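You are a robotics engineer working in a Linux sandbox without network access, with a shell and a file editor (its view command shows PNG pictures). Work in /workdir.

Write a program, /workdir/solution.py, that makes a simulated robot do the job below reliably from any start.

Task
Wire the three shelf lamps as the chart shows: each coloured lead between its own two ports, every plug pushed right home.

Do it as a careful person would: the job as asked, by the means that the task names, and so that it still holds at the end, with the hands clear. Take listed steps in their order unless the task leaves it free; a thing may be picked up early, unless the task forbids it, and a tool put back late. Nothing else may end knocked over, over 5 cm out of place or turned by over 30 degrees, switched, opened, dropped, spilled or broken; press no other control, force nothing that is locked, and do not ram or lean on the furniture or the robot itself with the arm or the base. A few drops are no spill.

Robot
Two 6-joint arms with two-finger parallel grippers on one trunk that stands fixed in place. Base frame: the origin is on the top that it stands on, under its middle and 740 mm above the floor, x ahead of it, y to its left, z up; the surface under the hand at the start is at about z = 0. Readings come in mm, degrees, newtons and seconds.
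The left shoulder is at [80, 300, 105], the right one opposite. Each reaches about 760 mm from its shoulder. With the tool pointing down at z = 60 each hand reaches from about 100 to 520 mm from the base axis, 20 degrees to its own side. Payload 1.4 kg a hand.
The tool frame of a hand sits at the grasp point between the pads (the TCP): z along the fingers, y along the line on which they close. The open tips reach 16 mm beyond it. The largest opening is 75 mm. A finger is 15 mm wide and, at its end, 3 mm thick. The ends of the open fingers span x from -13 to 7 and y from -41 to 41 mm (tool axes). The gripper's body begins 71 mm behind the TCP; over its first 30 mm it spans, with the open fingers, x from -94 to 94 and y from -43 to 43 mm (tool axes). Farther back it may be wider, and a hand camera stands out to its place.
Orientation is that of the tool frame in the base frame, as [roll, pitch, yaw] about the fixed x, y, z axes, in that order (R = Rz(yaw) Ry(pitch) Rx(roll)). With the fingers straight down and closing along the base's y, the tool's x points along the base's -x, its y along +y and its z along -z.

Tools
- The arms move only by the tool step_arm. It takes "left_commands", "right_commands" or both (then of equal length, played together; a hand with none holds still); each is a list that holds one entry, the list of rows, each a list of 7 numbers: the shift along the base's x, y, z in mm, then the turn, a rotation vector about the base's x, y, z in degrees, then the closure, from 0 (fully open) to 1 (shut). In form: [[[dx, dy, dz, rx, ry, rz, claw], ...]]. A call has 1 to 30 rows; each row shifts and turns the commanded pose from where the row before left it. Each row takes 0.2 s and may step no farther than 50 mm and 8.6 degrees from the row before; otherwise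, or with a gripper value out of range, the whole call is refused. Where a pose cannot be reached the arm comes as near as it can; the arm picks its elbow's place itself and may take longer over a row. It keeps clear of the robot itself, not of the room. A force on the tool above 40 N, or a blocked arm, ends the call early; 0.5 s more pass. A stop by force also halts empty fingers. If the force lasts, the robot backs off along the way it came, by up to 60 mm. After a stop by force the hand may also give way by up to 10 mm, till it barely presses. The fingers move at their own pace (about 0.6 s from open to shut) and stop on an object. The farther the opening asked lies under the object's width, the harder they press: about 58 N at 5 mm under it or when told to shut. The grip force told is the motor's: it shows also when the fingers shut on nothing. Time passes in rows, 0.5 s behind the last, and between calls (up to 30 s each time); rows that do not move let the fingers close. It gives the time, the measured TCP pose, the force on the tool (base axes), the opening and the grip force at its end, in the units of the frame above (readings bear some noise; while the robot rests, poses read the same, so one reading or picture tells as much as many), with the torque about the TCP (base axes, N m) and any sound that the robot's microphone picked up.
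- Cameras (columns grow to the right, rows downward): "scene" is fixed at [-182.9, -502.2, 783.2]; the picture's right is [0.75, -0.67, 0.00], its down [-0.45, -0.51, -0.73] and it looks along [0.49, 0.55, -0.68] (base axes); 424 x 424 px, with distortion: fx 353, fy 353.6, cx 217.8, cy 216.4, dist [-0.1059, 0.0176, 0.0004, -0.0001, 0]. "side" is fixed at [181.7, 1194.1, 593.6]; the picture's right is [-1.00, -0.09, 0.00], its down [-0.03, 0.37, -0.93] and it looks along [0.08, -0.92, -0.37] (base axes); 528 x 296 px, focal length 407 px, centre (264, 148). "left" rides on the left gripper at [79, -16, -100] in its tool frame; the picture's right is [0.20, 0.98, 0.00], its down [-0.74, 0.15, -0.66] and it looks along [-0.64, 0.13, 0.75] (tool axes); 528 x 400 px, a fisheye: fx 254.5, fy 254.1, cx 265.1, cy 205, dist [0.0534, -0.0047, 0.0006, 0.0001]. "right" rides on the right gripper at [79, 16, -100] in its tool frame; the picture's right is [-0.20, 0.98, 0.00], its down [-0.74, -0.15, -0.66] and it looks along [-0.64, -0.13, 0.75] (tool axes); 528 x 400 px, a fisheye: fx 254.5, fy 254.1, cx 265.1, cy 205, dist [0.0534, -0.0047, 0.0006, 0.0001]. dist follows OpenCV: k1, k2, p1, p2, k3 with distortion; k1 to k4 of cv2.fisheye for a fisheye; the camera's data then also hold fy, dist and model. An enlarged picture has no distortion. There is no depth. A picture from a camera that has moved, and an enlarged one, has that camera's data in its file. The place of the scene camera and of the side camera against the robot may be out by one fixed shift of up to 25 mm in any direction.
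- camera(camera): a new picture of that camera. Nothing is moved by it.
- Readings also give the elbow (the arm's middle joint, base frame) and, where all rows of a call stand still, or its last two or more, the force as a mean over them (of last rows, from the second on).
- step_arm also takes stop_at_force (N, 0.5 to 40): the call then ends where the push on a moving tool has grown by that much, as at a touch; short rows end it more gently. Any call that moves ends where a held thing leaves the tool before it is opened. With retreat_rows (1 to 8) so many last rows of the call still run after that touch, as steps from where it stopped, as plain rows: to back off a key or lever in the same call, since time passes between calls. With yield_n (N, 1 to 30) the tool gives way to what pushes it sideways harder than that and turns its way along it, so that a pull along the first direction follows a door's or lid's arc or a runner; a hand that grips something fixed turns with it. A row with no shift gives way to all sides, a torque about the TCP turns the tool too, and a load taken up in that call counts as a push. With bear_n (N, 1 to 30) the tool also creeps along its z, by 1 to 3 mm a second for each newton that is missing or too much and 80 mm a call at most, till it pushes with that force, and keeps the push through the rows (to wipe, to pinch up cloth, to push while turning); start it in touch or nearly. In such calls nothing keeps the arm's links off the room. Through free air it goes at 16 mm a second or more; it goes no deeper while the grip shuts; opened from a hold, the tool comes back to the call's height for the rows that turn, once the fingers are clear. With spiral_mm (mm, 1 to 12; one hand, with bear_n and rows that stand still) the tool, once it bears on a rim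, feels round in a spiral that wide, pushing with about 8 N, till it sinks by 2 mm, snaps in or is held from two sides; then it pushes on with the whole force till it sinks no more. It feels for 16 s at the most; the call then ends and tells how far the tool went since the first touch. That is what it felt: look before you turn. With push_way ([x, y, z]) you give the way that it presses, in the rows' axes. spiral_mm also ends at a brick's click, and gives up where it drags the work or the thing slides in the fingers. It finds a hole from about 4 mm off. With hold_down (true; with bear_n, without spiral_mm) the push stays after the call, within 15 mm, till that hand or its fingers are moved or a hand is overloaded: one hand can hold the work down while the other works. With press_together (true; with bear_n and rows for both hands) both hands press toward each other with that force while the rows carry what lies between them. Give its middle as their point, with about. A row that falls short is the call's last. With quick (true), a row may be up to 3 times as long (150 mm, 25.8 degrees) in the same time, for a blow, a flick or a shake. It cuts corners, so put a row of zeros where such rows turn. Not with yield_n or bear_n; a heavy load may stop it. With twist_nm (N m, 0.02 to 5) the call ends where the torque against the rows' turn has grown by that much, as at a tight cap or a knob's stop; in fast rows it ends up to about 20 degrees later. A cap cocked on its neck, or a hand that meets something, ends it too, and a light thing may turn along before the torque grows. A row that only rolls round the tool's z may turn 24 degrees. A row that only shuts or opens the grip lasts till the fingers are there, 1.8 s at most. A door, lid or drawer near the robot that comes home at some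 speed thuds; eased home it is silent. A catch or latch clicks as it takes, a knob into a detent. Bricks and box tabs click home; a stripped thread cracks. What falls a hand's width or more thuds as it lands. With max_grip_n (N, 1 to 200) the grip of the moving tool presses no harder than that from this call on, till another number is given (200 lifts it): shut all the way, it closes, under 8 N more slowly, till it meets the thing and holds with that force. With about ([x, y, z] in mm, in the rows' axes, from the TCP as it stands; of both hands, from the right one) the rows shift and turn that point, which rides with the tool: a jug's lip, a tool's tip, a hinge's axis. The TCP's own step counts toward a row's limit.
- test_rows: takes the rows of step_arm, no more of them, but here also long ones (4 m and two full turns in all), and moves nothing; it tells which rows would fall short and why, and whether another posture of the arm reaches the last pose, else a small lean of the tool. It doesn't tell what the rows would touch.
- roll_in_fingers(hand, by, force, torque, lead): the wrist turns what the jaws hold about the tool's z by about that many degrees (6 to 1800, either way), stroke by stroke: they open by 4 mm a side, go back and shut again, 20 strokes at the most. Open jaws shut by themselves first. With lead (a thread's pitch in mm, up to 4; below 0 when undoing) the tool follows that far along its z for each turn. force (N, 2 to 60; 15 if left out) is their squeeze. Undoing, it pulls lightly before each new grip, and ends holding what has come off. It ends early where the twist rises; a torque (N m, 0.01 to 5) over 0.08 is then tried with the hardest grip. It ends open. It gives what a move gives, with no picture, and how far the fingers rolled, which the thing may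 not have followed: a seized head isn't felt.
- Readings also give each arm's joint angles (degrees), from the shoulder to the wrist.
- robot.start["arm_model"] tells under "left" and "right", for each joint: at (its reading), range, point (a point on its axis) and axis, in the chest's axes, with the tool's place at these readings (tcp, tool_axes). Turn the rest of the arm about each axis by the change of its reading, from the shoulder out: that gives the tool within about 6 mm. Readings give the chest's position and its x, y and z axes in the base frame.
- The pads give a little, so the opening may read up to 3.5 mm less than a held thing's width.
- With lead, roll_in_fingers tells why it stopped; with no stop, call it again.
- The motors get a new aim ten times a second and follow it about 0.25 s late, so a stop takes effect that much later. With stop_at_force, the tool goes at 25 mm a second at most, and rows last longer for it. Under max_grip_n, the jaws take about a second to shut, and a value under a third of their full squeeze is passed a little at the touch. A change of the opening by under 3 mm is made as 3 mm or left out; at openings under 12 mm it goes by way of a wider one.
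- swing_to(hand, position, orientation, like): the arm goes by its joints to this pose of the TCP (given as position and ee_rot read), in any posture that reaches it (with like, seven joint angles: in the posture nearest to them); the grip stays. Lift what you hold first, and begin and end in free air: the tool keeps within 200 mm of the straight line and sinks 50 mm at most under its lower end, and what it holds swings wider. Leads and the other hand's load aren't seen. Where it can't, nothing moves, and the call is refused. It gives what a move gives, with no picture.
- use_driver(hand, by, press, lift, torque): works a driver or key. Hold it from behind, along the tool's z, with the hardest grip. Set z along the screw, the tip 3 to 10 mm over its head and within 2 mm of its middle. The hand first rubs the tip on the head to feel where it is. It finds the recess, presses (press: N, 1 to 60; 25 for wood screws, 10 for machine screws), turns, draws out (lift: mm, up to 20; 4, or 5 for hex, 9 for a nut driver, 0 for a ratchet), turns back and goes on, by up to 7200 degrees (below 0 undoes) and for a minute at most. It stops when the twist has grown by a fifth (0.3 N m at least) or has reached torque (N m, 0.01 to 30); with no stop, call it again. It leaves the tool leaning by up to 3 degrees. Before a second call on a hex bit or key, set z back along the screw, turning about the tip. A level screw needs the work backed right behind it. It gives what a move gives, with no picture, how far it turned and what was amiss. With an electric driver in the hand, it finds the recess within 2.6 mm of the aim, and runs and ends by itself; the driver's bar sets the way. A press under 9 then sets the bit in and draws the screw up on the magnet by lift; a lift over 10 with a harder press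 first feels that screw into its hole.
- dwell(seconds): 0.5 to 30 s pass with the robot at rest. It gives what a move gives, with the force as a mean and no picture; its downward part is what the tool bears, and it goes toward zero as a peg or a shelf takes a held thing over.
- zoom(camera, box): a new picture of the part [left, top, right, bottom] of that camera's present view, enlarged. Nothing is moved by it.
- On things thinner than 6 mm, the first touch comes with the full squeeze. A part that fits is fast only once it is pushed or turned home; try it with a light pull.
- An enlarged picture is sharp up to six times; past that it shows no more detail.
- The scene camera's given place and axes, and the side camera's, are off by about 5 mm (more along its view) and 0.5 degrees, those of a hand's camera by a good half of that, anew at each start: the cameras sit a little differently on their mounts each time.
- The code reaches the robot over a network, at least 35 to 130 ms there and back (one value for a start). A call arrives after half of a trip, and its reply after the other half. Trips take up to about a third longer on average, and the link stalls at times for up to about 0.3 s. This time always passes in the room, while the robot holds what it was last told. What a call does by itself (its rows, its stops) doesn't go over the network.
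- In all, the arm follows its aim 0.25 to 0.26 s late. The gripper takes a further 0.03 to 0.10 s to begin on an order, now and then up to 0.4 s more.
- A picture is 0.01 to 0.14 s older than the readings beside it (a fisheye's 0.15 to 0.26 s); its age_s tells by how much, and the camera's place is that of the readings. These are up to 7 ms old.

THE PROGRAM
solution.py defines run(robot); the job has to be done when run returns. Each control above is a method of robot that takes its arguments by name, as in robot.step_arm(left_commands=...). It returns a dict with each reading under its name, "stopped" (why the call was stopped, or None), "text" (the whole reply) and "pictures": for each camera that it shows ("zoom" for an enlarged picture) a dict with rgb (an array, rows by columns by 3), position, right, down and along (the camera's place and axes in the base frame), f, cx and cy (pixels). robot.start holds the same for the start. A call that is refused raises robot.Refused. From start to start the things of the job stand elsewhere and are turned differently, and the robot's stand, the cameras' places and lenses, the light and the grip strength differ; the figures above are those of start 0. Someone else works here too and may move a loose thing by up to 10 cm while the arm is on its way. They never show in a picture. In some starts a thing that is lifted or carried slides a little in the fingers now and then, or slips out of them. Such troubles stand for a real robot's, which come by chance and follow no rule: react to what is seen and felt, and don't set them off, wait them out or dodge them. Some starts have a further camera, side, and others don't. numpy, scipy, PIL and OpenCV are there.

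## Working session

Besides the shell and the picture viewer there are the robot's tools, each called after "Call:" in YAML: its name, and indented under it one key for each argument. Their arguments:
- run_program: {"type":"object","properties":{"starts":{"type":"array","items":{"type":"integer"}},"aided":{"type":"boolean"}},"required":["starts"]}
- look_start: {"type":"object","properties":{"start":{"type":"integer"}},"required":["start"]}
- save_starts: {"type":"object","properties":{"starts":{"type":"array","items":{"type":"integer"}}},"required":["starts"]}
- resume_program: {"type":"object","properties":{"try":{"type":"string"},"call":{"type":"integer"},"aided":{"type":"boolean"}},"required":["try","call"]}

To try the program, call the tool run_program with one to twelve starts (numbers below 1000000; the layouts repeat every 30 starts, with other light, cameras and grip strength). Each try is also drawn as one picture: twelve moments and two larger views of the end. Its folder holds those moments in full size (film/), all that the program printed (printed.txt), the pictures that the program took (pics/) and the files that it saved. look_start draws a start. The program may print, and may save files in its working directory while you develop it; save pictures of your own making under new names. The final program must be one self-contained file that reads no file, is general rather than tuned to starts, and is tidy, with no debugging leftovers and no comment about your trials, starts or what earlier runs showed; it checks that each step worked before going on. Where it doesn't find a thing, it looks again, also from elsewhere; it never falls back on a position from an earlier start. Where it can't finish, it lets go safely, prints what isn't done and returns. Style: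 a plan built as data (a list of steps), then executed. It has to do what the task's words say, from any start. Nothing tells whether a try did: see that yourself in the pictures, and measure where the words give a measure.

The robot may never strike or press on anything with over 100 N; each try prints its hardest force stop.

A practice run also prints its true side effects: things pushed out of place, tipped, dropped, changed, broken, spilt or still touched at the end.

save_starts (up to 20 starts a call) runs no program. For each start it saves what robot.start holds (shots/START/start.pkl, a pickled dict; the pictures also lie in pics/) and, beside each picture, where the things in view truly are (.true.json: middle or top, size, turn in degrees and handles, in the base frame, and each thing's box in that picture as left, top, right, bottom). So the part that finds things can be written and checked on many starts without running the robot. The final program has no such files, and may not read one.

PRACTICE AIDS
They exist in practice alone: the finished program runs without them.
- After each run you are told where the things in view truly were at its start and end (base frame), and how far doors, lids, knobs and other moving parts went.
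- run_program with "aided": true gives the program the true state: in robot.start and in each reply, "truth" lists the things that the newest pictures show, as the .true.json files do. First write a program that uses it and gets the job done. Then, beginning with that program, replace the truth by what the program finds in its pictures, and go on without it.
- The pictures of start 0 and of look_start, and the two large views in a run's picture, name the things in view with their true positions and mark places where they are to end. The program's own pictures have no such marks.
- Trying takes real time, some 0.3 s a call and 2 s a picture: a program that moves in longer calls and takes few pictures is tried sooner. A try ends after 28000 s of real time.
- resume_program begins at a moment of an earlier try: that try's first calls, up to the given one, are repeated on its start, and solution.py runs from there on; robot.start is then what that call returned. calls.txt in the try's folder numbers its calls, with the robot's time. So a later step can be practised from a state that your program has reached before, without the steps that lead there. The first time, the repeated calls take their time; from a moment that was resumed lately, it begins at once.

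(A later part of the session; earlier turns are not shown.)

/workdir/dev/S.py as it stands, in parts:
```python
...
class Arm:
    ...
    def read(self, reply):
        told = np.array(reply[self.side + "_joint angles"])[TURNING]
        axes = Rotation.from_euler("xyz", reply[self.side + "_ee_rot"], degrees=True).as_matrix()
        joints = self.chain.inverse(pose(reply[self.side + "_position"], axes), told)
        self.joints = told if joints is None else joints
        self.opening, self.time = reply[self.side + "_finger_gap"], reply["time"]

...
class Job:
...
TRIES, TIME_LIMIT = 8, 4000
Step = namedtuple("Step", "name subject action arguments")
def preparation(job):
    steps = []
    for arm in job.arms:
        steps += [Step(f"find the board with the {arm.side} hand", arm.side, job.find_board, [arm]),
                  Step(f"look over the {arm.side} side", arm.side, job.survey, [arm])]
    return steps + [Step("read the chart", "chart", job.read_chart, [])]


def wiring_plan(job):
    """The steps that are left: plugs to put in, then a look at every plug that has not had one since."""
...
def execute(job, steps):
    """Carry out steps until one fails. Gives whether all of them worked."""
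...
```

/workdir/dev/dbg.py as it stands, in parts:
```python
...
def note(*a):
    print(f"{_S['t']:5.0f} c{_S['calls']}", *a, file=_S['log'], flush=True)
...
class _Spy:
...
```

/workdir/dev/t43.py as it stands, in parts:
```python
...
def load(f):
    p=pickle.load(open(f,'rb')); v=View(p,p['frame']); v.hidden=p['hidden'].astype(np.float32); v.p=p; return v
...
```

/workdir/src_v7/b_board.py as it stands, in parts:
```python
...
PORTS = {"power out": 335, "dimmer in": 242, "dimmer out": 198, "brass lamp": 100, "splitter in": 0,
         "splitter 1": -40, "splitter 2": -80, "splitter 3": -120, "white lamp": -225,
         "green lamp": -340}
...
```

Call:
run_program:
  starts: [7218,1203,8421,9625,12001]
  aided: true

```text
start 7218: the program ran to its end; ended at 872 s after 487 calls; force stops 0; side effects: none; picture: runs/031_start7218/film.png
truly, at the start (base frame, mm): red lead middle [194.0, 99.0, 3.0]; red barrel plug middle [319.0, 120.0, 7.0], turned -102.0 degrees; red barrel plug middle [291.0, 26.0, 7.0], turned -103.0 degrees; blue lead middle [199.0, 386.0, 3.0]; blue barrel plug middle [321.0, 390.0, 7.0], turned -109.0 degrees; blue barrel plug middle [291.0, 305.0, 7.0], turned -109.0 degrees; yellow lead middle [231.0, -231.0, 3.0]; yellow barrel plug middle [317.0, -142.0, 7.0], turned -69.0 degrees; yellow barrel plug middle [352.0, -226.0, 7.0], turned -66.0 degrees; black lead middle [186.0, -134.0, 4.0]; black barrel plug middle [302.0, -92.0, 7.0], turned -92.0 degrees; black barrel plug middle [298.0, -196.0, 6.0], turned -97.0 degrees; orange lead middle [279.0, 90.0, 3.0]; orange barrel plug middle [391.0, 140.0, 7.0], turned -87.0 degrees; orange barrel plug middle [395.0, 51.0, 7.0], turned -88.0 degrees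; wiring chart middle [632.0, -71.0, 178.0], turned -90.0 degrees
truly, at the end (base frame, mm): red lead middle [316.0, 312.0, 31.0]; red barrel plug middle [427.0, 267.0, 34.0], turned -90.0 degrees; red barrel plug middle [427.0, 360.0, 34.0], turned 91.0 degrees; blue lead middle [321.0, 123.0, 16.0]; blue barrel plug middle [427.0, 223.0, 34.0], turned -90.0 degrees; blue barrel plug middle [427.0, 25.0, 34.0], turned -90.0 degrees; yellow lead middle [327.0, -131.0, 18.0]; yellow barrel plug middle [427.0, -15.0, 35.0], turned -89.0 degrees; yellow barrel plug middle [427.0, -200.0, 33.0], turned -90.0 degrees; black lead middle [320.0, 35.0, 16.0]; black barrel plug middle [427.0, 125.0, 34.0], turned -90.0 degrees; black barrel plug middle [427.0, -55.0, 34.0], turned -89.0 degrees; orange lead middle [333.0, -183.0, 20.0]; orange barrel plug middle [427.0, -95.0, 34.0], turned -90.0 degrees; orange barrel plug middle [427.0, -315.0, 34.0], turned -91.0 degrees; wiring chart middle [632.0, -71.0, 178.0], turned -90.0 degrees
Could not put a red plug into power out: the fingers did not get down to the lead.
All ten plugs are in their ports and right home.

start 1203: the program ran to its end; ended at 704 s after 389 calls; force stops 0; side effects: none; picture: runs/031_start1203/film.png
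truly, at the start (base frame, mm): red lead middle [182.0, 2.0, 3.0]; red barrel plug middle [244.0, 108.0, 7.0], turned -52.0 degrees; red barrel plug middle [299.0, 37.0, 7.0], turned -52.0 degrees; blue lead middle [194.0, 309.0, 3.0]; blue barrel plug middle [284.0, 392.0, 7.0], turned -69.0 degrees; blue barrel plug middle [316.0, 308.0, 7.0], turned -69.0 degrees; yellow lead middle [215.0, -366.0, 3.0]; yellow barrel plug middle [309.0, -287.0, 7.0], turned -72.0 degrees; yellow barrel plug middle [337.0, -373.0, 7.0], turned -72.0 degrees; black lead middle [238.0, -217.0, 3.0]; black barrel plug middle [333.0, -140.0, 7.0], turned -72.0 degrees; black barrel plug middle [360.0, -226.0, 7.0], turned -72.0 degrees; orange lead middle [267.0, -31.0, 6.0]; orange barrel plug middle [374.0, 30.0, 7.0], turned -85.0 degrees; orange barrel plug middle [382.0, -59.0, 7.0], turned -85.0 degrees; wiring chart middle [638.0, 67.0, 178.0], turned -86.0 degrees
truly, at the end (base frame, mm): red lead middle [314.0, 316.0, 17.0]; red barrel plug middle [427.0, 360.0, 34.0], turned -90.0 degrees; red barrel plug middle [427.0, 267.0, 34.0], turned -90.0 degrees; blue lead middle [321.0, 125.0, 15.0]; blue barrel plug middle [427.0, 223.0, 34.0], turned -90.0 degrees; blue barrel plug middle [427.0, 25.0, 34.0], turned -90.0 degrees; yellow lead middle [320.0, -106.0, 17.0]; yellow barrel plug middle [427.0, -15.0, 34.0], turned -90.0 degrees; yellow barrel plug middle [427.0, -200.0, 34.0], turned -90.0 degrees; black lead middle [321.0, 22.0, 16.0]; black barrel plug middle [427.0, 125.0, 34.0], turned -90.0 degrees; black barrel plug middle [427.0, -55.0, 34.0], turned -90.0 degrees; orange lead middle [325.0, -197.0, 18.0]; orange barrel plug middle [427.0, -95.0, 34.0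], turned -90.0 degrees; orange barrel plug middle [426.0, -314.0, 34.0], turned -93.0 degrees; wiring chart middle [638.0, 67.0, 178.0], turned -86.0 degrees
All ten plugs are in their ports and right home.

start 8421: the program ran to its end; ended at 755 s after 406 calls; force stops 0; side effects: none; picture: runs/031_start8421/film.png
truly, at the start (base frame, mm): red lead middle [245.0, 189.0, 4.0]; red barrel plug middle [329.0, 270.0, 6.0], turned -67.0 degrees; red barrel plug middle [371.0, 193.0, 7.0], turned -72.0 degrees; blue lead middle [223.0, 255.0, 3.0]; blue barrel plug middle [326.0, 321.0, 7.0], turned -79.0 degrees; blue barrel plug middle [343.0, 233.0, 7.0], turned -80.0 degrees; yellow lead middle [202.0, -225.0, 3.0]; yellow barrel plug middle [314.0, -174.0, 7.0], turned -87.0 degrees; yellow barrel plug middle [318.0, -264.0, 7.0], turned -87.0 degrees; black lead middle [206.0, -54.0, 3.0]; black barrel plug middle [327.0, -32.0, 7.0], turned -101.0 degrees; black barrel plug middle [309.0, -121.0, 7.0], turned -101.0 degrees; orange lead middle [234.0, 179.0, 6.0]; orange barrel plug middle [366.0, 119.0, 6.0], turned -122.0 degrees; orange barrel plug middle [250.0, 73.0, 7.0], turned -139.0 degrees; wiring chart middle [638.0, 73.0, 178.0], turned -91.0 degrees
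truly, at the end (base frame, mm): red lead middle [329.0, 324.0, 18.0]; red barrel plug middle [427.0, 410.0, 34.0], turned -90.0 degrees; red barrel plug middle [427.0, 317.0, 34.0], turned -89.0 degrees; blue lead middle [321.0, 176.0, 17.0]; blue barrel plug middle [427.0, 273.0, 34.0], turned -90.0 degrees; blue barrel plug middle [427.0, 75.0, 34.0], turned -90.0 degrees; yellow lead middle [320.0, -58.0, 16.0]; yellow barrel plug middle [427.0, 35.0, 34.0], turned -90.0 degrees; yellow barrel plug middle [427.0, -150.0, 34.0], turned -90.0 degrees; black lead middle [319.0, 84.0, 16.0]; black barrel plug middle [427.0, 175.0, 34.0], turned -89.0 degrees; black barrel plug middle [427.0, -5.0, 34.0], turned -90.0 degrees; orange lead middle [326.0, -145.0, 18.0]; orange barrel plug middle [427.0, -45.0, 34.0], turned -90.0 degrees; orange barrel plug middle [427.0, -265.0, 34.0], turned -90.0 degrees; wiring chart middle [638.0, 73.0, 178.0], turned -91.0 degrees
All ten plugs are in their ports and right home.

start 9625: the program ran to its end; ended at 689 s after 376 calls; force stops 0; side effects: none; picture: runs/031_start9625/film.png
truly, at the start (base frame, mm): red lead middle [218.0, 63.0, 3.0]; red barrel plug middle [335.0, 100.0, 7.0], turned -94.0 degrees; red barrel plug middle [329.0, 10.0, 7.0], turned -94.0 degrees; blue lead middle [199.0, 268.0, 3.0]; blue barrel plug middle [321.0, 258.0, 7.0], turned -116.0 degrees; blue barrel plug middle [281.0, 177.0, 7.0], turned -116.0 degrees; yellow lead middle [217.0, -311.0, 3.0]; yellow barrel plug middle [314.0, -237.0, 7.0], turned -74.0 degrees; yellow barrel plug middle [338.0, -323.0, 7.0], turned -74.0 degrees; black lead middle [266.0, -165.0, 3.0]; black barrel plug middle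 [380.0, -120.0, 7.0], turned -90.0 degrees; black barrel plug middle [380.0, -210.0, 7.0], turned -90.0 degrees; orange lead middle [241.0, 19.0, 4.0]; orange barrel plug middle [358.0, 55.0, 7.0], turned -94.0 degrees; orange barrel plug middle [352.0, -35.0, 7.0], turned -94.0 degrees; wiring chart middle [640.0, 8.0, 178.0], turned -92.0 degrees
truly, at the end (base frame, mm): red lead middle [314.0, 316.0, 17.0]; red barrel plug middle [427.0, 360.0, 34.0], turned -90.0 degrees; red barrel plug middle [427.0, 267.0, 34.0], turned -90.0 degrees; blue lead middle [321.0, 124.0, 15.0]; blue barrel plug middle [427.0, 223.0, 34.0], turned -90.0 degrees; blue barrel plug middle [427.0, 25.0, 34.0], turned -90.0 degrees; yellow lead middle [326.0, -129.0, 17.0]; yellow barrel plug middle [427.0, -15.0, 34.0], turned -90.0 degrees; yellow barrel plug middle [426.0, -200.0, 33.0], turned -90.0 degrees; black lead middle [319.0, 30.0, 15.0]; black barrel plug middle [427.0, 125.0, 34.0], turned -90.0 degrees; black barrel plug middle [427.0, -55.0, 33.0], turned -90.0 degrees; orange lead middle [328.0, -188.0, 14.0]; orange barrel plug middle [427.0, -95.0, 34.0], turned -90.0 degrees; orange barrel plug middle [426.0, -315.0, 33.0], turned -91.0 degrees
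All ten plugs are in their ports and right home.

start 12001: the program ran to its end; ended at 880 s after 491 calls; force stops 0; side effects: none; picture: runs/031_start12001/film.png
truly, at the start (base frame, mm): red lead middle [243.0, 54.0, 3.0]; red barrel plug middle [342.0, 126.0, 7.0], turned -75.0 degrees; red barrel plug middle [364.0, 39.0, 7.0], turned -75.0 degrees; blue lead middle [159.0, 139.0, 3.0]; blue barrel plug middle [234.0, 236.0, 7.0], turned -59.0 degrees; blue barrel plug middle [280.0, 159.0, 7.0], turned -59.0 degrees; yellow lead middle [270.0, -404.0, 3.0]; yellow barrel plug middle [382.0, -354.0, 7.0], turned -88.0 degrees; yellow barrel plug middle [386.0, -444.0, 7.0], turned -88.0 degrees; black lead middle [234.0, -129.0, 4.0]; black barrel plug middle [351.0, -92.0, 6.0], turned -94.0 degrees; black barrel plug middle [345.0, -182.0, 6.0], turned -94.0 degrees; orange lead middle [222.0, -61.0, 3.0]; orange barrel plug middle [344.0, -45.0, 7.0], turned -104.0 degrees; orange barrel plug middle [322.0, -132.0, 7.0], turned -104.0 degrees; wiring chart middle [643.0, -82.0, 178.0], turned -86.0 degrees
truly, at the end (base frame, mm): red lead middle [314.0, 212.0, 17.0]; red barrel plug middle [427.0, 260.0, 34.0], turned -90.0 degrees; red barrel plug middle [427.0, 167.0, 34.0], turned -90.0 degrees; blue lead middle [321.0, 23.0, 17.0]; blue barrel plug middle [427.0, 123.0, 34.0], turned -90.0 degrees; blue barrel plug middle [427.0, -75.0, 34.0], turned -90.0 degrees; yellow lead middle [333.0, -236.0, 22.0]; yellow barrel plug middle [427.0, -115.0, 34.0], turned -90.0 degrees; yellow barrel plug middle [427.0, -300.0, 34.0], turned -90.0 degrees; black lead middle [357.0, -105.0, 25.0]; black barrel plug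 middle [427.0, 24.0, 34.0], turned 92.0 degrees; black barrel plug middle [427.0, -155.0, 33.0], turned 88.0 degrees; orange lead middle [335.0, -278.0, 20.0]; orange barrel plug middle [427.0, -195.0, 34.0], turned -91.0 degrees; orange barrel plug middle [427.0, -415.0, 34.0], turned -91.0 degrees; wiring chart middle [643.0, -82.0, 178.0], turned -86.0 degrees
Could not put a yellow plug into white lamp: another cable lies over the yellow plug.
All ten plugs are in their ports and right home.
```

```bash
cd /workdir && tail -5 runs/030_start7218/calls.txt; grep -n "== check" runs/030_start7218/log.txt | head -3; ls shots | head -50 | tr '\n' ' '; ls dev/*.py | tr '\n' ' ' | head -c 2500; cat src/b_board.py | head -60
```

```text
585 1070.0 s step_arm
586 1073.8 s step_arm
587 1073.8 s camera
588 1074.5 s zoom
589 1079.8 s step_arm
520:  899 c506 == check power out
525:  905 c509 == check dimmer in
530:  917 c513 == check dimmer out
0 1 10 11 12 13 14 15 16 17 18 19 2 20 21 22 23 24 25 26 27 28 29 3 4 5 6 7 8 9 dev/S.py dev/S_old.py dev/all.py dev/an1.py dev/an2.py dev/base.py dev/bm.py dev/chk.py dev/dbg.py dev/e70.py dev/e71.py dev/e72.py dev/ed.py dev/ev.py dev/evh.py dev/evs.py dev/f1.py dev/f2.py dev/f3.py dev/f4.py dev/f5.py dev/f6.py dev/f7.py dev/f8.py dev/ins.py dev/ins2.py dev/ins3.py dev/lay.py dev/mock.py dev/montage.py dev/ms.py dev/p1.py dev/p2.py dev/r1.py dev/rect.py dev/sh.py dev/show.py dev/t1.py dev/t10.py dev/t11.py dev/t12.py dev/t13.py dev/t14.py dev/t15.py dev/t16.py dev/t17.py dev/t18.py dev/t2.py dev/t3.py dev/t30.py dev/t31.py dev/t32.py dev/t33.py dev/t34.py dev/t35.py dev/t36.py dev/t37.py dev/t38.py dev/t39.py dev/t4.py dev/t40.py dev/t41.py dev/t42.py dev/t43.py dev/t44.py dev/t45.py dev/t5.py dev/t50.py dev/t51.py dev/t52.py dev/t6.py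 dev/t7.py dev/t8.py dev/t9.py dev/tr.py dev/tri.py dev/u.py dev/undef.py dev/vis.py dev/x1.py dev/x2.py dev/x3.py dev/x4.py dev/x5.py dev/x6.py dev/x7.py 

# ---------------------------------------------------------------- the board

PORT_Z = 34.0
PORTS = {"power out": 335, "dimmer in": 242, "dimmer out": 198, "brass lamp": 100, "splitter in": 0,
         "splitter 1": -40, "splitter 2": -80, "splitter 3": -120, "white lamp": -225,
         "green lamp": -340}
BOXES = [((0, y - half, 11.2), (62, y + half, 62), 4.3) for y, half in
         ((335, 37.2), (220, 47.5), (100, 27.5), (-60, 85), (-225, 27.5), (-340, 27.5))]
PLANK = ((0.4, -400, 0), (70, 390, 11.6), 1.0)
Fix = namedtuple("Fix", "frame information share ports")


def port_place(port):
    return np.array([0, PORTS[port], PORT_Z])


def board_edges(spacing=4):
    """Points on the rounded edges of the boxes: core point, direction, side, radius, box."""
    rows = []
    for index, (low, high, radius) in enumerate(BOXES + [PLANK]):
        middle, half = np.add(low, high) / 2, np.subtract(high, low) / 2 - radius
        for axis, along in enumerate(np.eye(3)):
            count = max(1, int(2 * half[axis] / spacing))
            for signs in ((1, 1), (1, -1), (-1, 1), (-1, -1)):
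                side = np.insert(signs, axis, 0)
                for share in (2 * np.arange(count) + 1) / count - 1:
                    rows.append([*middle + half * (side + 0.94 * share * along), *along, *side, radius, index])
    return np.array(rows)


BOARD_EDGES = board_edges()


def board_outline(eye):
    """The outline of the board from this place: points, their directions, outward directions."""
    core, along, side, radius, owner = np.split(BOARD_EDGES, [3, 6, 9, 10], axis=1)
    outward = unit(np.cross(along, core - eye))
    outward *= np.sign((outward * side).sum(1, keepdims=True))
    points = core + radius * outward
    seen = (outward * side > -1e-9).all(1)
    for index, (low, high, _) in enumerate(BOXES + [PLANK]):
        a, b = ((np.add(corner, inset) - eye) / (points - eye + 1e-9) for corner, inset in ((low, .8), (high, -.8)))
        enter, leave = np.minimum(a, b).max(1), np.maximum(a, b).min(1)
        seen &= (enter >= leave) | (enter >= 1) | (owner[:, 0] == index)
    return points[seen], along[seen], outward[seen]


def find_hole(view, frame, place, reach):
    """The pixel of the port's hole within this many mm of its expected place, or None."""
    pitch, rim = 0.25, 22
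    half = int(reach / pitch) + rim
    y, z = np.meshgrid(*[np.arange(-half, half + 1) * pitch] * 2)
    patch = view.sample(view.grey, view.project(place + np.stack([0 * y, y, z], -1), frame))
    radius = np.hypot(*np.meshgrid(*[np.arange(-rim, rim + 1) * pitch] * 2)).astype(np.float32)
    disc = np.clip((radius - 3.0) / 0.8, -0.5, 0.5)
    ring = np.exp(-0.5 * ((radius - 3.3) / 0.45) ** 2) - np.float32(0.3) * (radius < 2.8)
    score = np.maximum(*(cv2.matchTemplate(patch, form, cv2.TM_CCOEFF_NORMED) for form in (disc, ring)))
    _, best, _, (a, b) = cv2.minMaxLoc(score)
```

Call:
save_starts:
  starts: [7218]

```text
shots/7218: start.pkl, pics/000_scene.true.json, pics/000_right.true.json, pics/000_left.true.json, pics/000_side.true.json
```

```bash
cd /workdir && cat > dev/mkres.py <<'EOF'
"""usage: mkres.py start body.py -> dev/res.py harness for resumed runs"""
import sys, pickle, numpy as np
s = pickle.load(open(f'/workdir/shots/{sys.argv[1]}/start.pkl', 'rb'))
def plain(o):
    if isinstance(o, dict): return {k: plain(v) for k, v in o.items()}
    if isinstance(o, np.ndarray): return o.tolist()
    if isinstance(o, (list, tuple)): return [plain(v) for v in o]
    return o
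out = f"""
_MODEL = {plain(s['arm_model'])!r}
_CHEST = {plain(s['chest position'])!r}
_WIRING = dict(zip(PORTS, 'red red blue black blue yellow black orange yellow orange'.split()))
def run(robot):
    start = dict(robot.start)
    if 'left_position' not in start or 'right_position' not in start:
        start = dict(robot.dwell(seconds=0.5))
    start['arm_model'] = _MODEL; start['chest position'] = _CHEST
    spy = _Spy(robot); spy.start = start
    global TIME_LIMIT, trace
    trace = _trace; TIME_LIMIT = start['time'] + 700
    job = Job(spy)
    job.wiring = dict(_WIRING)
    body(job)
    while (steps := wiring_plan(job)) and max(arm.time for arm in job.arms) < TIME_LIMIT:
        note("plan", *[step.subject for step in steps])
        execute(job, steps)
    any(execute(job, [Step("take the hands away", "hands", job.park, [])]) for _ in range(3))
    print([port for port in PORTS if port not in job.checked])
""" + open(sys.argv[2]).read()
open('/workdir/dev/res.py', 'w').write(out)
EOF
cat > dev/b1.py <<'EOF'
def body(job):
    job.seated = set(PORTS)
    for step in preparation(job)[:-1]:
        any(execute(job, [step]) for _ in range(3))
    job.arms[0].heard_pop = True
EOF
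python dev/mkres.py 7218 dev/b1.py && sh dev/mk.sh dbg dev/res.py; sed -n 60,128p src/b_board.py
```

```text
    _, best, _, (a, b) = cv2.minMaxLoc(score)
    if best < 0.7 or min(a, b) == 0 or max(a, b) == len(score) - 1:
        return None
    offset = np.array([a + summit(*score[b, a - 1:a + 2]), b + summit(*score[b - 1:b + 2, a])])
    return view.project(place + np.r_[0, (offset + rim - half) * pitch], frame)


def fit_board(view, guess, empty, reaches=(8, 5, 3, 2), spread=(4, 4, 4, 1, 1, 1)):
    """The camera's pose from the board's outline and the holes of the empty ports."""
    x, information, share, holes = np.zeros(6), None, 0, {}
    for reach in reaches:
        frame = guess @ twist(x)
        points, along, outward = board_outline(frame[:3, 3])
        pixels, across = view.normals(points, along, outward, frame)
        keep = view.shows(pixels + 3 * across) & view.shows(pixels - 3 * across)
        keep &= view.scale(points, frame) > 0.6
        if keep.sum() < 30:
            return None
        points, across = points[keep], across[keep]
        found, strength = view.edges(view.root, pixels[keep], across, reach)
        weight = (strength > 0.3) / 1.2
        holes = {}
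        for port in empty:
            place = port_place(port)
            scale = view.scale(place, frame)
            if scale > 0.9 and view.shows(view.project(place + 3.5 * np.array([Y, -Y, Z, -Z]), frame)).all():
                hole = find_hole(view, frame, place, max(1.5, reach / scale))
                if hole is not None:
                    holes[port] = hole
        places = np.reshape([port_place(port) for port in holes], (-1, 3))
        centres = np.reshape(list(holes.values()), (-1, 2))

        def errors(step):
            trial = guess @ twist(step)
            outline = ((view.project(points, trial) - found) * across).sum(1) * weight
            return np.r_[outline, np.tile((view.project(places, trial) - centres).ravel(), 12)]

        x, information = solve(errors, x, spread, outlier=reach / 5)
        share = np.mean((np.abs(errors(x)[:len(points)]) < 0.8) & (weight > 0))
    return Fix(guess @ twist(x), information, share, list(holes))


def search_board(view):
    """The camera's pose when the board may stand anywhere along the table."""
    blurred = cv2.GaussianBlur(view.root, (0, 0), 1.5)
    gx, gy = (cv2.Sobel(blurred, cv2.CV_32F, *order) / 8 for order in ((1, 0), (0, 1)))
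    tensor = np.dstack([(gx * gx - gy * gy).sum(2), 2 * (gx * gy).sum(2)])
    tensor /= np.linalg.norm(tensor, axis=2, keepdims=True) + 0.15 ** 2
    tensor[view.hidden > 0] = 0
    guesses = []
    for y in np.arange(-260, 261, 5):
        points, along, outward = board_outline(view.frame[:3, 3] + Y * y)
        near = view.scale(points - Y * y) > 0.6
        points, along, outward = points[near], along[near], outward[near]
        steps = np.arange(-60, 61, 3)
        for yaw in np.arange(-10, 11, 2) if near.sum() > 30 else ():
            frame = pose(view.frame[:3, 3] + Y * y, turn(Z * yaw) @ view.frame[:3, :3])
            _, across = view.normals(points, along, outward, frame)
            doubled = np.stack([across[:, 0] ** 2 - across[:, 1] ** 2, 2 * across.prod(1)], 1)
            seen = view.sample(tensor, view.project(points - steps[:, None, None] * X, frame), outside=0)
            scores = (seen * doubled).sum((1, 2))
            guesses.append((scores.max(), shifted(frame, X * steps[scores.argmax()])))
    frames = []
    for _, frame in sorted(guesses, key=lambda guess: -guess[0]):
        if len(frames) < 10 and all(np.abs(twist_of(inverse(other) @ frame) / [15, 15, 15, 4, 4, 4]).max() > 1
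                                    for other in frames):
            frames.append(frame)
    fixes = [fit_board(view, frame, PORTS, (12, 8, 6, 4, 3, 2), (10, 10, 10, 3, 3, 3)) for frame in frames]
    return max(filter(None, fixes), key=lambda fix: fix.share + 0.1 * len(fix.ports), default=None)
```

Call:
resume_program:
  try: "030_start7218"
  call: 589
  aided: true

```text
start 7218: the program ran to its end; ended at 1696 s after 351 calls; force stops 10, the hardest at 79 N; side effects: none; picture: runs/033_start7218/film.png
truly, at the start (base frame, mm): red lead middle [194.0, 99.0, 3.0]; red barrel plug middle [319.0, 120.0, 7.0], turned -102.0 degrees; red barrel plug middle [291.0, 26.0, 7.0], turned -103.0 degrees; blue lead middle [199.0, 386.0, 3.0]; blue barrel plug middle [321.0, 390.0, 7.0], turned -109.0 degrees; blue barrel plug middle [291.0, 305.0, 7.0], turned -109.0 degrees; yellow lead middle [231.0, -231.0, 3.0]; yellow barrel plug middle [317.0, -142.0, 7.0], turned -69.0 degrees; yellow barrel plug middle [352.0, -226.0, 7.0], turned -66.0 degrees; black lead middle [186.0, -134.0, 4.0]; black barrel plug middle [302.0, -92.0, 7.0], turned -92.0 degrees; black barrel plug middle [298.0, -196.0, 6.0], turned -97.0 degrees; orange lead middle [279.0, 90.0, 3.0]; orange barrel plug middle [391.0, 140.0, 7.0], turned -87.0 degrees; orange barrel plug middle [395.0, 51.0, 7.0], turned -88.0 degrees; wiring chart middle [632.0, -71.0, 178.0], turned -90.0 degrees
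truly, at the end (base frame, mm): red lead middle [324.0, 313.0, 25.0]; red barrel plug middle [427.0, 267.0, 34.0], turned 90.0 degrees; red barrel plug middle [426.0, 361.0, 25.0], turned -82.0 degrees; blue lead middle [321.0, 128.0, 16.0]; blue barrel plug middle [426.0, 223.0, 33.0], turned -90.0 degrees; blue barrel plug middle [427.0, 25.0, 34.0], turned -90.0 degrees; yellow lead middle [324.0, -124.0, 17.0]; yellow barrel plug middle [427.0, -15.0, 34.0], turned -90.0 degrees; yellow barrel plug middle [427.0, -200.0, 34.0], turned -90.0 degrees; black lead middle [322.0, 25.0, 15.0]; black barrel plug middle [427.0, 125.0, 34.0], turned -90.0 degrees; black barrel plug middle [427.0, -55.0, 34.0], turned -90.0 degrees; orange lead middle [342.0, -171.0, 23.0]; orange barrel plug middle [427.0, -95.0, 34.0], turned -91.0 degrees; orange barrel plug middle [427.0, -314.0, 34.0], turned -92.0 degrees; wiring chart middle [632.0, -71.0, 178.0], turned -90.0 degrees
); the commanded pose is now the measured one).
the left arm was stopped (stopped in row 7 (left hand): the force on the tool passed its limit at 40 N (the readings are from after the stop); the commanded pose is now the measured one)
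Could not put a red plug into power out: the left arm was stopped (stopped in row 5 (left hand): the force on the tool passed its limit at 54 N (the readings are from after the stop); the commanded pose is now the measured one).
Could not put a red plug into power out: the fingers did not get down to the lead.
Could not put a red plug into power out: the left arm was stopped (stopped in row 5 (left hand): the force on the tool passed its limit at 46 N (the readings are from after the stop); the commanded pose is now the measured one).
Could not put a red plug into power out: the left arm was stopped (stopped in row 6 (left hand): the force on the tool passed its limit at 46 N (the readings are from after the stop); the commanded pose is now the measured one).
Could not check brass lamp: no camera gets over brass lamp.
Could not check brass lamp: no camera gets over brass lamp.
Could not check brass lamp: no camera gets over brass lamp.
Could not check brass lamp: no camera gets over brass lamp.
Could not check brass lamp: no camera gets over brass lamp.
Could not check brass lamp: no camera gets over brass lamp.
Could not check brass lamp: no camera gets over brass lamp.
Could not check splitter in: no camera gets over splitter in.
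Could not check splitter in: no camera gets over splitter in.
Could not check splitter in: no camera gets over splitter in.
Could not check splitter in: no camera gets over splitter in.
Could not check splitter in: no camera gets over splitter in.
Could not check splitter in: no camera gets over splitter in.
Could not check splitter in: no camera gets over splitter in.
Could not check splitter in: no camera gets over splitter in.
Could not check splitter 2: no camera gets over splitter 2.
Could not check splitter 2: no camera gets over splitter 2.
Could not check splitter 2: no camera gets over splitter 2.
Could not check splitter 2: no camera gets over splitter 2.
Could not check splitter 2: no camera gets over splitter 2.
Could not check splitter 2: no camera gets over splitter 2.
Could not check splitter 2: no camera gets over splitter 2.
Could not check splitter 2: no camera gets over splitter 2.
['power out', 'brass lamp', 'splitter in', 'splitter 1', 'splitter 2', 'white lamp', 'green lamp']
```

```bash
cd /workdir && grep -v "  fix\|pic \|    test" runs/033_start7218/log.txt | cut -c1-220 | head -150
```

```text
    0 c0 == find the board with the left hand
    0 c1 left board [-270.6  284.7  211.3] 0.87
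 1086 c3 left mount [ 2.  -2.5 -1.5 -0.1  0.2  0. ] 0.8625
 1086 c3 == look over the left side
 1094 c9   seen red[-149.6  315.2]27/0.67
 1098 c11   seen
 1098 c11 left errors [10.3 -4.7 -0.4 -0.  -0.5  2.  -1.   0.8 -0.6  1.9 -0.6 -0.6 -0.3  1.6 -1.4  0.7 -0.3 -0.1]
 1098 c11 == find the board with the right hand
 1098 c12 right board [-264.6 -337.8  219.2] 0.72
 1104 c15 right mount [-4.2  0.1  3.   0.2 -0.2 -0.3] 0.9
 1104 c15 == look over the right side
 1113 c21   seen ora[ -23.2 -127.2]-38/0.66
 1117 c23   seen
 1117 c23 right errors [-14.8 -17.3   0.2  -0.1  -0.6   1.2  -3.1  -1.9   5.8   0.6  -0.3  -0.7  -0.3  -1.3  -1.3  -0.2  -0.2   0.5]
 1117 c23 plan green lamp white lamp splitter 3 splitter 2 splitter 1 splitter in brass lamp dimmer out dimmer in power out
 1117 c23 == check green lamp
 1123 c26   check green lamp False (np.float64(0.1), np.float64(2.0), np.float64(1.0)) [ -2.3  -6.  225.9] [427.0]
 1123 c26 !! no camera gets over green lamp
 1123 c26 plan green lamp white lamp splitter 3 splitter 2 splitter 1 splitter in brass lamp dimmer out dimmer in power out
 1123 c26 == check green lamp
 1123 c27   check green lamp False (np.float64(0.09), np.float64(2.0), np.float64(1.0)) [ -2.2  -6.  225.9] [427.0]
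 1123 c27 !! no camera gets over green lamp
 1123 c27 plan green lamp white lamp splitter 3 splitter 2 splitter 1 splitter in brass lamp dimmer out dimmer in power out
 1123 c27 == check green lamp
 1123 c28   check green lamp False (np.float64(0.1), np.float64(2.0), np.float64(1.0)) [ -2.1  -6.  225.9] [427.0]
 1123 c28 !! no camera gets over green lamp
 1123 c28 plan green lamp white lamp splitter 3 splitter 2 splitter 1 splitter in brass lamp dimmer out dimmer in power out
 1123 c28 == check green lamp
 1123 c29   check green lamp False (np.float64(0.1), np.float64(1.9), np.float64(1.0)) [ -2.1  -6.  225.9] [427.0]
 1123 c29 !! no camera gets over green lamp
 1123 c29 plan green lamp white lamp splitter 3 splitter 2 splitter 1 splitter in brass lamp dimmer out dimmer in power out
 1123 c29 == check green lamp
 1123 c30   check green lamp False (np.float64(0.05), np.float64(1.9), np.float64(1.0)) [ -1.9  -6.  225.9] [427.0]
 1123 c30 !! no camera gets over green lamp
 1123 c30 plan green lamp white lamp splitter 3 splitter 2 splitter 1 splitter in brass lamp dimmer out dimmer in power out
 1123 c30 == check green lamp
 1123 c31   check green lamp False (np.float64(0.04), np.float64(1.9), np.float64(1.0)) [ -1.8  -6.  225.9] [427.0]
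 1123 c31 !! no camera gets over green lamp
 1123 c31 plan green lamp white lamp splitter 3 splitter 2 splitter 1 splitter in brass lamp dimmer out dimmer in power out
 1123 c31 == check green lamp
 1123 c32   check green lamp False (np.float64(0.03), np.float64(1.8), np.float64(1.0)) [ -1.8  -6.  225.9] [427.0]
 1123 c32 !! no camera gets over green lamp
 1123 c32 plan green lamp white lamp splitter 3 splitter 2 splitter 1 splitter in brass lamp dimmer out dimmer in power out
 1123 c32 == check green lamp
 1123 c33   check green lamp False (np.float64(0.06), np.float64(1.8), np.float64(1.0)) [ -1.7  -6.  225.9] [427.0]
 1123 c33 !! no camera gets over green lamp
 1123 c33 plan white lamp splitter 3 splitter 2 splitter 1 splitter in brass lamp dimmer out dimmer in power out
 1123 c33 == check white lamp
 1144 c37   check white lamp False (np.float64(-0.1), np.float64(0.2), np.float64(1.0)) [ -2.2  -1.1 225.4] [427.0]
 1144 c37 !! no camera gets over white lamp
 1144 c37 plan white lamp splitter 3 splitter 2 splitter 1 splitter in brass lamp dimmer out dimmer in power out
 1144 c37 == check white lamp
 1144 c38   check white lamp False (np.float64(-0.13), np.float64(0.2), np.float64(1.0)) [ -2.   -1.1 225.4] [427.0]
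 1144 c38 !! no camera gets over white lamp
 1144 c38 plan white lamp splitter 3 splitter 2 splitter 1 splitter in brass lamp dimmer out dimmer in power out
 1144 c38 == check white lamp
 1144 c39   check white lamp False (np.float64(-0.16), np.float64(0.2), np.float64(1.0)) [ -1.8  -1.1 225.4] [427.0]
 1144 c39 !! no camera gets over white lamp
 1144 c39 plan white lamp splitter 3 splitter 2 splitter 1 splitter in brass lamp dimmer out dimmer in power out
 1144 c39 == check white lamp
 1144 c40   check white lamp False (np.float64(-0.18), np.float64(0.2), np.float64(1.0)) [ -1.7  -1.1 225.4] [427.0]
 1144 c40 !! no camera gets over white lamp
 1144 c40 plan white lamp splitter 3 splitter 2 splitter 1 splitter in brass lamp dimmer out dimmer in power out
 1144 c40 == check white lamp
 1144 c41   check white lamp False (np.float64(-0.2), np.float64(0.2), np.float64(1.0)) [ -1.6  -1.1 225.4] [427.0]
 1144 c41 !! no camera gets over white lamp
 1144 c41 plan white lamp splitter 3 splitter 2 splitter 1 splitter in brass lamp dimmer out dimmer in power out
 1144 c41 == check white lamp
 1144 c42   check white lamp False (np.float64(-0.25), np.float64(0.3), np.float64(1.0)) [ -1.4  -1.1 225.4] [427.0]
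 1144 c42 !! no camera gets over white lamp
 1144 c42 plan white lamp splitter 3 splitter 2 splitter 1 splitter in brass lamp dimmer out dimmer in power out
 1144 c42 == check white lamp
 1144 c43   check white lamp False (np.float64(-0.24), np.float64(0.3), np.float64(1.0)) [ -1.3  -1.1 225.4] [427.0]
 1144 c43 !! no camera gets over white lamp
 1144 c43 plan white lamp splitter 3 splitter 2 splitter 1 splitter in brass lamp dimmer out dimmer in power out
 1144 c43 == check white lamp
 1144 c44   check white lamp False (np.float64(-0.26), np.float64(0.3), np.float64(1.0)) [ -1.1  -1.1 225.4] [427.0]
 1144 c44 !! no camera gets over white lamp
 1144 c44 plan splitter 3 splitter 2 splitter 1 splitter in brass lamp dimmer out dimmer in power out
 1144 c44 == check splitter 3
 1155 c47   check splitter 3 False (np.float64(-0.11), np.float64(0.4), np.float64(1.0)) [ -1.9   0.9 226.3] [427.0]
 1166 c51   check splitter 3 True (np.float64(-0.15), np.float64(-0.5), np.float64(1.0)) [   0.6 -124.9  152.6] [427.0]
 1166 c51 == check splitter 2
 1166 c52   check splitter 2 False (np.float64(-0.2), np.float64(-0.5), np.float64(1.0)) [   1.2 -164.9  152.6] [427.0]
 1166 c53   check splitter 2 True (np.float64(-0.2), np.float64(-0.5), np.float64(1.0)) [   1.2 -164.9  152.6] [427.0]
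 1166 c53 == check splitter 1
 1177 c57   check splitter 1 False (np.float64(-0.4), np.float64(0.3), np.float64(1.0)) [ -0.2   2.3 215.9] [427.0]
 1177 c57 !! no camera gets over splitter 1
 1177 c57 plan splitter 1 splitter in brass lamp dimmer out dimmer in power out
 1177 c57 == check splitter 1
 1177 c58   check splitter 1 False (np.float64(-0.36), np.float64(0.3), np.float64(1.0)) [ -0.2   2.3 215.9] [427.0]
 1177 c58 !! no camera gets over splitter 1
 1177 c58 plan splitter 1 splitter in brass lamp dimmer out dimmer in power out
 1177 c58 == check splitter 1
 1177 c59   check splitter 1 False (np.float64(-0.35), np.float64(0.3), np.float64(1.0)) [ -0.2   2.3 215.9] [427.0]
 1177 c59 !! no camera gets over splitter 1
 1177 c59 plan splitter 1 splitter in brass lamp dimmer out dimmer in power out
 1177 c59 == check splitter 1
 1177 c60   check splitter 1 False (np.float64(-0.4), np.float64(0.3), np.float64(1.0)) [ -0.2   2.3 215.9] [427.0]
 1177 c60 !! no camera gets over splitter 1
 1177 c60 plan splitter 1 splitter in brass lamp dimmer out dimmer in power out
 1177 c60 == check splitter 1
 1177 c61   check splitter 1 False (np.float64(-0.35), np.float64(0.4), np.float64(1.0)) [ -0.2   2.3 215.9] [427.0]
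 1177 c61 !! no camera gets over splitter 1
 1177 c61 plan splitter 1 splitter in brass lamp dimmer out dimmer in power out
 1177 c61 == check splitter 1
 1177 c62   check splitter 1 False (np.float64(-0.45), np.float64(0.4), np.float64(1.0)) [ -0.1   2.3 215.9] [427.0]
 1177 c62 !! no camera gets over splitter 1
 1177 c62 plan splitter 1 splitter in brass lamp dimmer out dimmer in power out
 1177 c62 == check splitter 1
 1177 c63   check splitter 1 False (np.float64(-0.46), np.float64(0.4), np.float64(1.0)) [ -0.1   2.3 215.9] [427.0]
 1177 c63 !! no camera gets over splitter 1
 1177 c63 plan splitter 1 splitter in brass lamp dimmer out dimmer in power out
 1177 c63 == check splitter 1
 1177 c64   check splitter 1 False (np.float64(-0.45), np.float64(0.4), np.float64(1.0)) [ -0.    2.3 215.9] [427.0]
 1177 c64 !! no camera gets over splitter 1
 1177 c64 plan splitter in brass lamp dimmer out dimmer in power out
 1177 c64 == check splitter in
 1177 c65   check splitter in False (np.float64(-0.6), np.float64(0.4), np.float64(0.76)) [ -0.  -37.7 215.9] [427.0]
 1196 c69   check splitter in True (np.float64(-0.57), np.float64(-0.9), np.float64(0.76)) [ -1.8 121.3 157.5] [427.0]
 1196 c69 == check brass lamp
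 1206 c73   check brass lamp False (np.float64(2.69), np.float64(-1.5), np.float64(0.94)) [ -3.   -2.9 227.2] [427.0]
 1209 c76   check brass lamp False (np.float64(-0.9), np.float64(-0.2), np.float64(1.0)) [  1.4 -61.1 187.9] [427.0]
 1220 c80   check brass lamp False (np.float64(3.41), np.float64(0.7), np.float64(0.89)) [ -3.5   4.  157.2] [427.0]
 1220 c80 !! no camera gets over brass lamp
 1225 c82 plan power out dimmer in dimmer out brass lamp
 1225 c82 == check power out
 1229 c85   check power out False (np.float64(-0.78), np.float64(-0.3), np.float64(0.76)) [ -1.4  -1.2 266.3] []
 1240 c89   check power out True (np.float64(-0.93), np.float64(-7.4), np.float64(0.6)) [  -0.6 -125.2  154. ] []
 1243 c92   check power out True (np.float64(-0.91), np.float64(-7.4), np.float64(0.62)) [  -0.1 -124.   150.8] []
 1257 c98   down [-0.  -0.4 -0.8]
 1257 c99   between [-0.9 -1.2 -8.6 -0.  12.5  4.4] 0.69
 1260 c100   shut 11.5
 1263 c101     ~ l [-27.3 334.9  34.7] F [16.5, 0.4, -4.5] 
 1263 c101   lay [-100.  395.] 0 2 1
 1265 c102     ~ l [-26.3 333.7  35.9] F [1.2, 1.5, 0.0] ['stopped in row 6 (left hand): the force on the tool passed its limit at 56 N (the readings are from after the stop); the commanded pose is now the measured one']
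 1265 c102 !! the left arm was stopped (stopped in row 6 (left hand): the force on the tool passed its limit at 56 N (the readings are from after the stop); the commanded pose is now the measured one)
 1267 c103     ~ l [-33.8 334.1  38.9] F [-6.7, -0.5, 0.5] ['stopped in row 7 (left hand): the force on the tool passed its limit at 40 N (the readings are from after the stop); the commanded pose is now the measured one
 1271 c105 plan power out
 1271 c105 == put a red plug into power out
 1274 c108   seen red[  7.6 336.9]-3/0.71
 1277 c111   seen
 1277 c112   top [  9.3 334.2] -5 0.81 275 904
 1277 c112   pinch Pinch(along=16, gap=20, tips=2.5, side=0) 1.5 1.5
 1277 c112   grasp ('left', (Pinch(along=22, gap=20, tips=2.5, side=0), 41, 0, True))
 1282 c115   hover [ 4.3 -5.   0.   0.   0.  -8.6] 0.44
 1289 c118   down [ 0.5  1.1 -0.7]
 1289 c119   between [ 1.   1.7 -1.3  0.  -4.5  4.5] 0.39
 1291 c120   shut 11.3
 1291 c120   draw out [-34.9   3.1   0. ]
```

```bash
cd /workdir && grep -v "  fix\|pic \|    test" runs/033_start7218/log.txt | cut -c1-200 | sed -n 150,260p; grep -n "pic" runs/033_start7218/log.txt | sed -n 1,200p | awk '$3=="c73"||$3=="c76"||$3=="c80"||$3=="c85"||$3=="c89"||$3=="c92"||$3=="c99"{print}'
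```

```text
 1291 c120   draw out [-34.9   3.1   0. ]
 1293 c121     ~ l [-21.7 336.8  17.7] F [23.8, -0.8, -11.6] 
 1294 c122     ~ l [-20.8 336.2  20.5] F [10.2, -1.2, -20.5] 
 1294 c123   hold [ 2.7  0.6 -3.1 -0.  -0.6  1.7] 0.72 0
 1294 c123   cable on top
 1297 c124   draw out [-59.8   4.5   0. ]
 1299 c125     ~ l [-21.  337.   17.7] F [4.4, -2.2, 0.8] ['stopped in row 8 (left hand): the force on the tool passed its limit at 46 N (the readings are from after the stop); the commanded pose is n
 1299 c125 !! the left arm was stopped (stopped in row 8 (left hand): the force on the tool passed its limit at 46 N (the readings are from after the stop); the commanded pose is now the measured one)
 1302 c127 plan power out
 1302 c127 == put a red plug into power out
 1305 c129   seen red[  5.2 338. ]-4/0.67
 1308 c132   seen red[  7.7 335.3]-3/0.82
 1308 c133   top [  7.4 334.9] -4 0.87 306 1148
 1308 c133   pinch Pinch(along=16, gap=20, tips=2.5, side=0) 8.2 8.2
 1308 c133   grasp ('left', (Pinch(along=22, gap=20, tips=2.5, side=0), 35, 0, True))
 1311 c135   seen
 1311 c135   drag [-47.5 339.2] 176 [-80.   0.   0.]
 1325 c141   down [-1.6  1.2  0.7]
 1326 c142   shut 4.8
 1329 c143     ~ l [-51.5 339.   17.9] F [-4.2, -0.4, -2.2] ["stopped in row 10 (left hand): the force on the tool changed by as much as was asked; the commanded pose now lies on the row's line, as fa
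 1334 c147   seen red[  8.  336.1]-2/0.69
 1334 c148   top [  9.8 335. ] -5 0.81 174 613
 1334 c148   pinch Pinch(along=16, gap=28.0, tips=2.5, side=0) 0.0 0.0
 1334 c148   grasp None
 1341 c150   seen red[  8.  336.1]-2/0.70
 1341 c150   drag [-46.8 339.2] 178 [-80.   0.   0.]
 1357 c157   down [-1.4  0.   0.8]
 1359 c158   shut 4.9
 1361 c159     ~ l [-50.3 338.4  18. ] F [-2.5, -0.5, -0.1] ["stopped in row 10 (left hand): the force on the tool changed by as much as was asked; the commanded pose now lies on the row's line, as fa
 1367 c163   seen red[  8.  335.9]-2/0.68
 1367 c164   top [  7.5 335.2] -3 0.78 228 917
 1367 c164   pinch Pinch(along=16, gap=28.0, tips=2.5, side=0) 0.0 0.0
 1367 c164   grasp ('left', (Pinch(along=22, gap=28.0, tips=2.5, side=0), 35, 0, False))
 1372 c167   hover [7.  5.  0.  0.  0.  1.4] 0.53
 1386 c172   down [-3.2  1.2 -0.9]
 1386 c173   between [-1.3  2.   0.4 -0.  -9.4 -0.1] 0.37
 1388 c174   shut 11.3
 1388 c174   draw out [-29.9   1.8   0. ]
 1390 c175     ~ l [-25.3 338.1  17.9] F [18.3, 0.6, -7.6] 
 1391 c176     ~ l [-25.1 337.3  20.7] F [6.4, -0.5, -21.8] 
 1391 c177   hold [ 1.  -0.8 -4.6 -0.  -2.2  2.1] 0.64 0
 1391 c177   lay [-100.  305.] -30 2 1
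 1394 c178     ~ l [-28.3 337.7  24.4] F [1.1, 0.2, 2.2] ['stopped in row 6 (left hand): the force on the tool passed its limit at 46 N (the readings are from after the stop); the commanded pose is no
 1394 c178 !! the left arm was stopped (stopped in row 6 (left hand): the force on the tool passed its limit at 46 N (the readings are from after the stop); the commanded pose is now the measured one)
 1397 c180 plan power out
 1397 c180 == put a red plug into power out
 1400 c182   seen red[  8.2 339.2]-1/0.67
 1403 c184   seen red[  8.4 335.6]-3/0.76
 1403 c185   top [  7.7 335. ] -5 0.82 286 1112
 1403 c185   pinch Pinch(along=16, gap=20, tips=2.5, side=0) 1.5 1.5
 1403 c185   grasp ('left', (Pinch(along=22, gap=20, tips=2.5, side=0), 41, 0, True))
 1409 c188   hover [ 1.4 -1.7 -0.   0.   0.  -6.4] 0.38
 1415 c191   down [-0.9 -0.7 -0.8]
 1415 c192   between [ 2.6 -5.2 -1.9  0.  10.4 -4.4] 0.67
 1418 c193   shut 11.3
 1418 c193   draw out [-29.9   2.4   0. ]
 1419 c194     ~ l [-24.1 337.7  18. ] F [26.2, -0.1, -12.6] 
 1421 c195     ~ l [-23.6 337.   20.4] F [13.6, -1.1, -23.4] 
 1421 c196   hold [-3.2  0.2 -0.  -0.  -1.6  1.3] 0.71 0
 1424 c199     ~ l [-32.6 336.6  32. ] F [-6.3, -1.1, -0.6] ['stopped in row 6 (left hand): the force on the tool passed its limit at 48 N (the readings are from after the stop); the commanded pose is
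 1424 c199 !! the left arm was stopped (stopped in row 6 (left hand): the force on the tool passed its limit at 48 N (the readings are from after the stop); the commanded pose is now the measured one)
 1426 c200     ~ l [-37.6 338.   33. ] F [-6.1, -0.9, 0.2] ['stopped in row 7 (left hand): the force on the tool passed its limit at 40 N (the readings are from after the stop); the commanded pose is 
 1430 c202 plan power out
 1430 c202 == put a red plug into power out
 1433 c204   seen red[  7.3 341.4]2/0.69
 1435 c207   seen
 1435 c208   top [  7. 335.] -4 0.86 312 1116
 1435 c208   pinch Pinch(along=16, gap=20, tips=2.5, side=0) 10.2 10.2
 1435 c208   grasp ('left', (Pinch(along=22, gap=20, tips=2.5, side=0), 35, 0, True))
 1440 c210   seen
 1440 c210   drag [-47.7 340.1] 179 [-80.   0.   0.]
 1450 c215   down [-0.9  1.6  0.4]
 1452 c216   shut 4.8
 1454 c217     ~ l [-51.3 339.3  17.7] F [-2.5, -0.2, -2.3] ["stopped in row 11 (left hand): the force on the tool changed by as much as was asked; the commanded pose now lies on the row's line, as fa
 1460 c221   seen red[  7.8 336.3]-2/0.67
 1460 c222   top [  7.3 337.3] 0 0.79 151 627
 1460 c222   pinch Pinch(along=16, gap=28.0, tips=2.5, side=0) 0.0 0.0
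 1460 c222   grasp ('left', (Pinch(along=19, gap=28.0, tips=2.5, side=0), 41, 0, True))
 1471 c227   hover [ -0.8   3.9   0.    0.    0.  -13.6] 0.36
 1478 c230   down [-2.4  0.5 -0.6]
 1478 c231   between [ 0.4 -1.3 -0.8  0.   8.3 -3.7] 0.55
 1481 c232   shut 11.5
 1481 c232   draw out [-30.    0.1   0. ]
 1482 c233     ~ l [-23.1 338.2  18.1] F [27.5, 1.8, -14.7] 
 1484 c234     ~ l [-22.8 337.6  20.5] F [14.1, 1.5, -24.9] 
 1484 c235   hold [-0.2  0.  -0.1 -0.   0.3 -0.8] 0.6 0
 1487 c238     ~ l [-25.6 337.5  23.3] F [1.8, 2.3, 4.9] ['stopped in row 5 (left hand): the force on the tool passed its limit at 54 N (the readings are from after the stop); the commanded pose is no
 1487 c238 !! the left arm was stopped (stopped in row 5 (left hand): the force on the tool passed its limit at 54 N (the readings are from after the stop); the commanded pose is now the measured one)
 1490 c240 plan power out
 1490 c240 == put a red plug into power out
 1494 c242   seen red[  7.1 340.1]0/0.65
 1496 c244   seen red[  8.4 336.4]-1/0.71
 1496 c245   top [  9.9 336.4] -1 0.85 153 559
 1496 c245   pinch Pinch(along=16, gap=28.0, tips=2.5, side=0) 0.0 0.0
 1496 c245   grasp None
 1504 c247   seen red[  7.8 336.1]-2/0.71
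 1504 c247   drag [-58.9 339.9] 176 [-80.   0.   0.]
 1521 c254   down [-0.2  0.7  6.2]
 1521 c254 !! the fingers did not get down to the lead
 1524 c256 plan power out
 1524 c256 == put a red plug into power out
 1526 c258   seen red[  7.7 335.3]-3/0.68
 1526 c259   top [  6.9 335.1] -4 0.8 174 720
 1526 c259   pinch Pinch(along=16, gap=28.0, tips=2.5, side=0) 0.0 0.0
 1526 c259   grasp ('left', (Pinch(along=22, gap=28.0, tips=2.5, side=0), 35, 0, False))
 1534 c262   hover [ 3.   4.6  0.  -0.  -0.  -4.3] 0.46
 1548 c267   down [-1.8  0.2 -1.4]
 1548 c268   between [-0.2 -4.6 -3.5  0.   1.1 -7.1] 0.25
 1550 c269   shut 11.3
 1550 c269   draw out [-29.9   2.    0. ]
 1552 c270     ~ l [-23.6 338.4  17.7] F [17.4, 0.0, -10.7] 
182: 1206 c73     pic 046s
186: 1209 c76     pic 048s
190: 1220 c80     pic 050s
197: 1229 c85     pic 052s
201: 1240 c89     pic 054s
205: 1243 c92     pic 056s
210: 1257 c99     pic 058g
```

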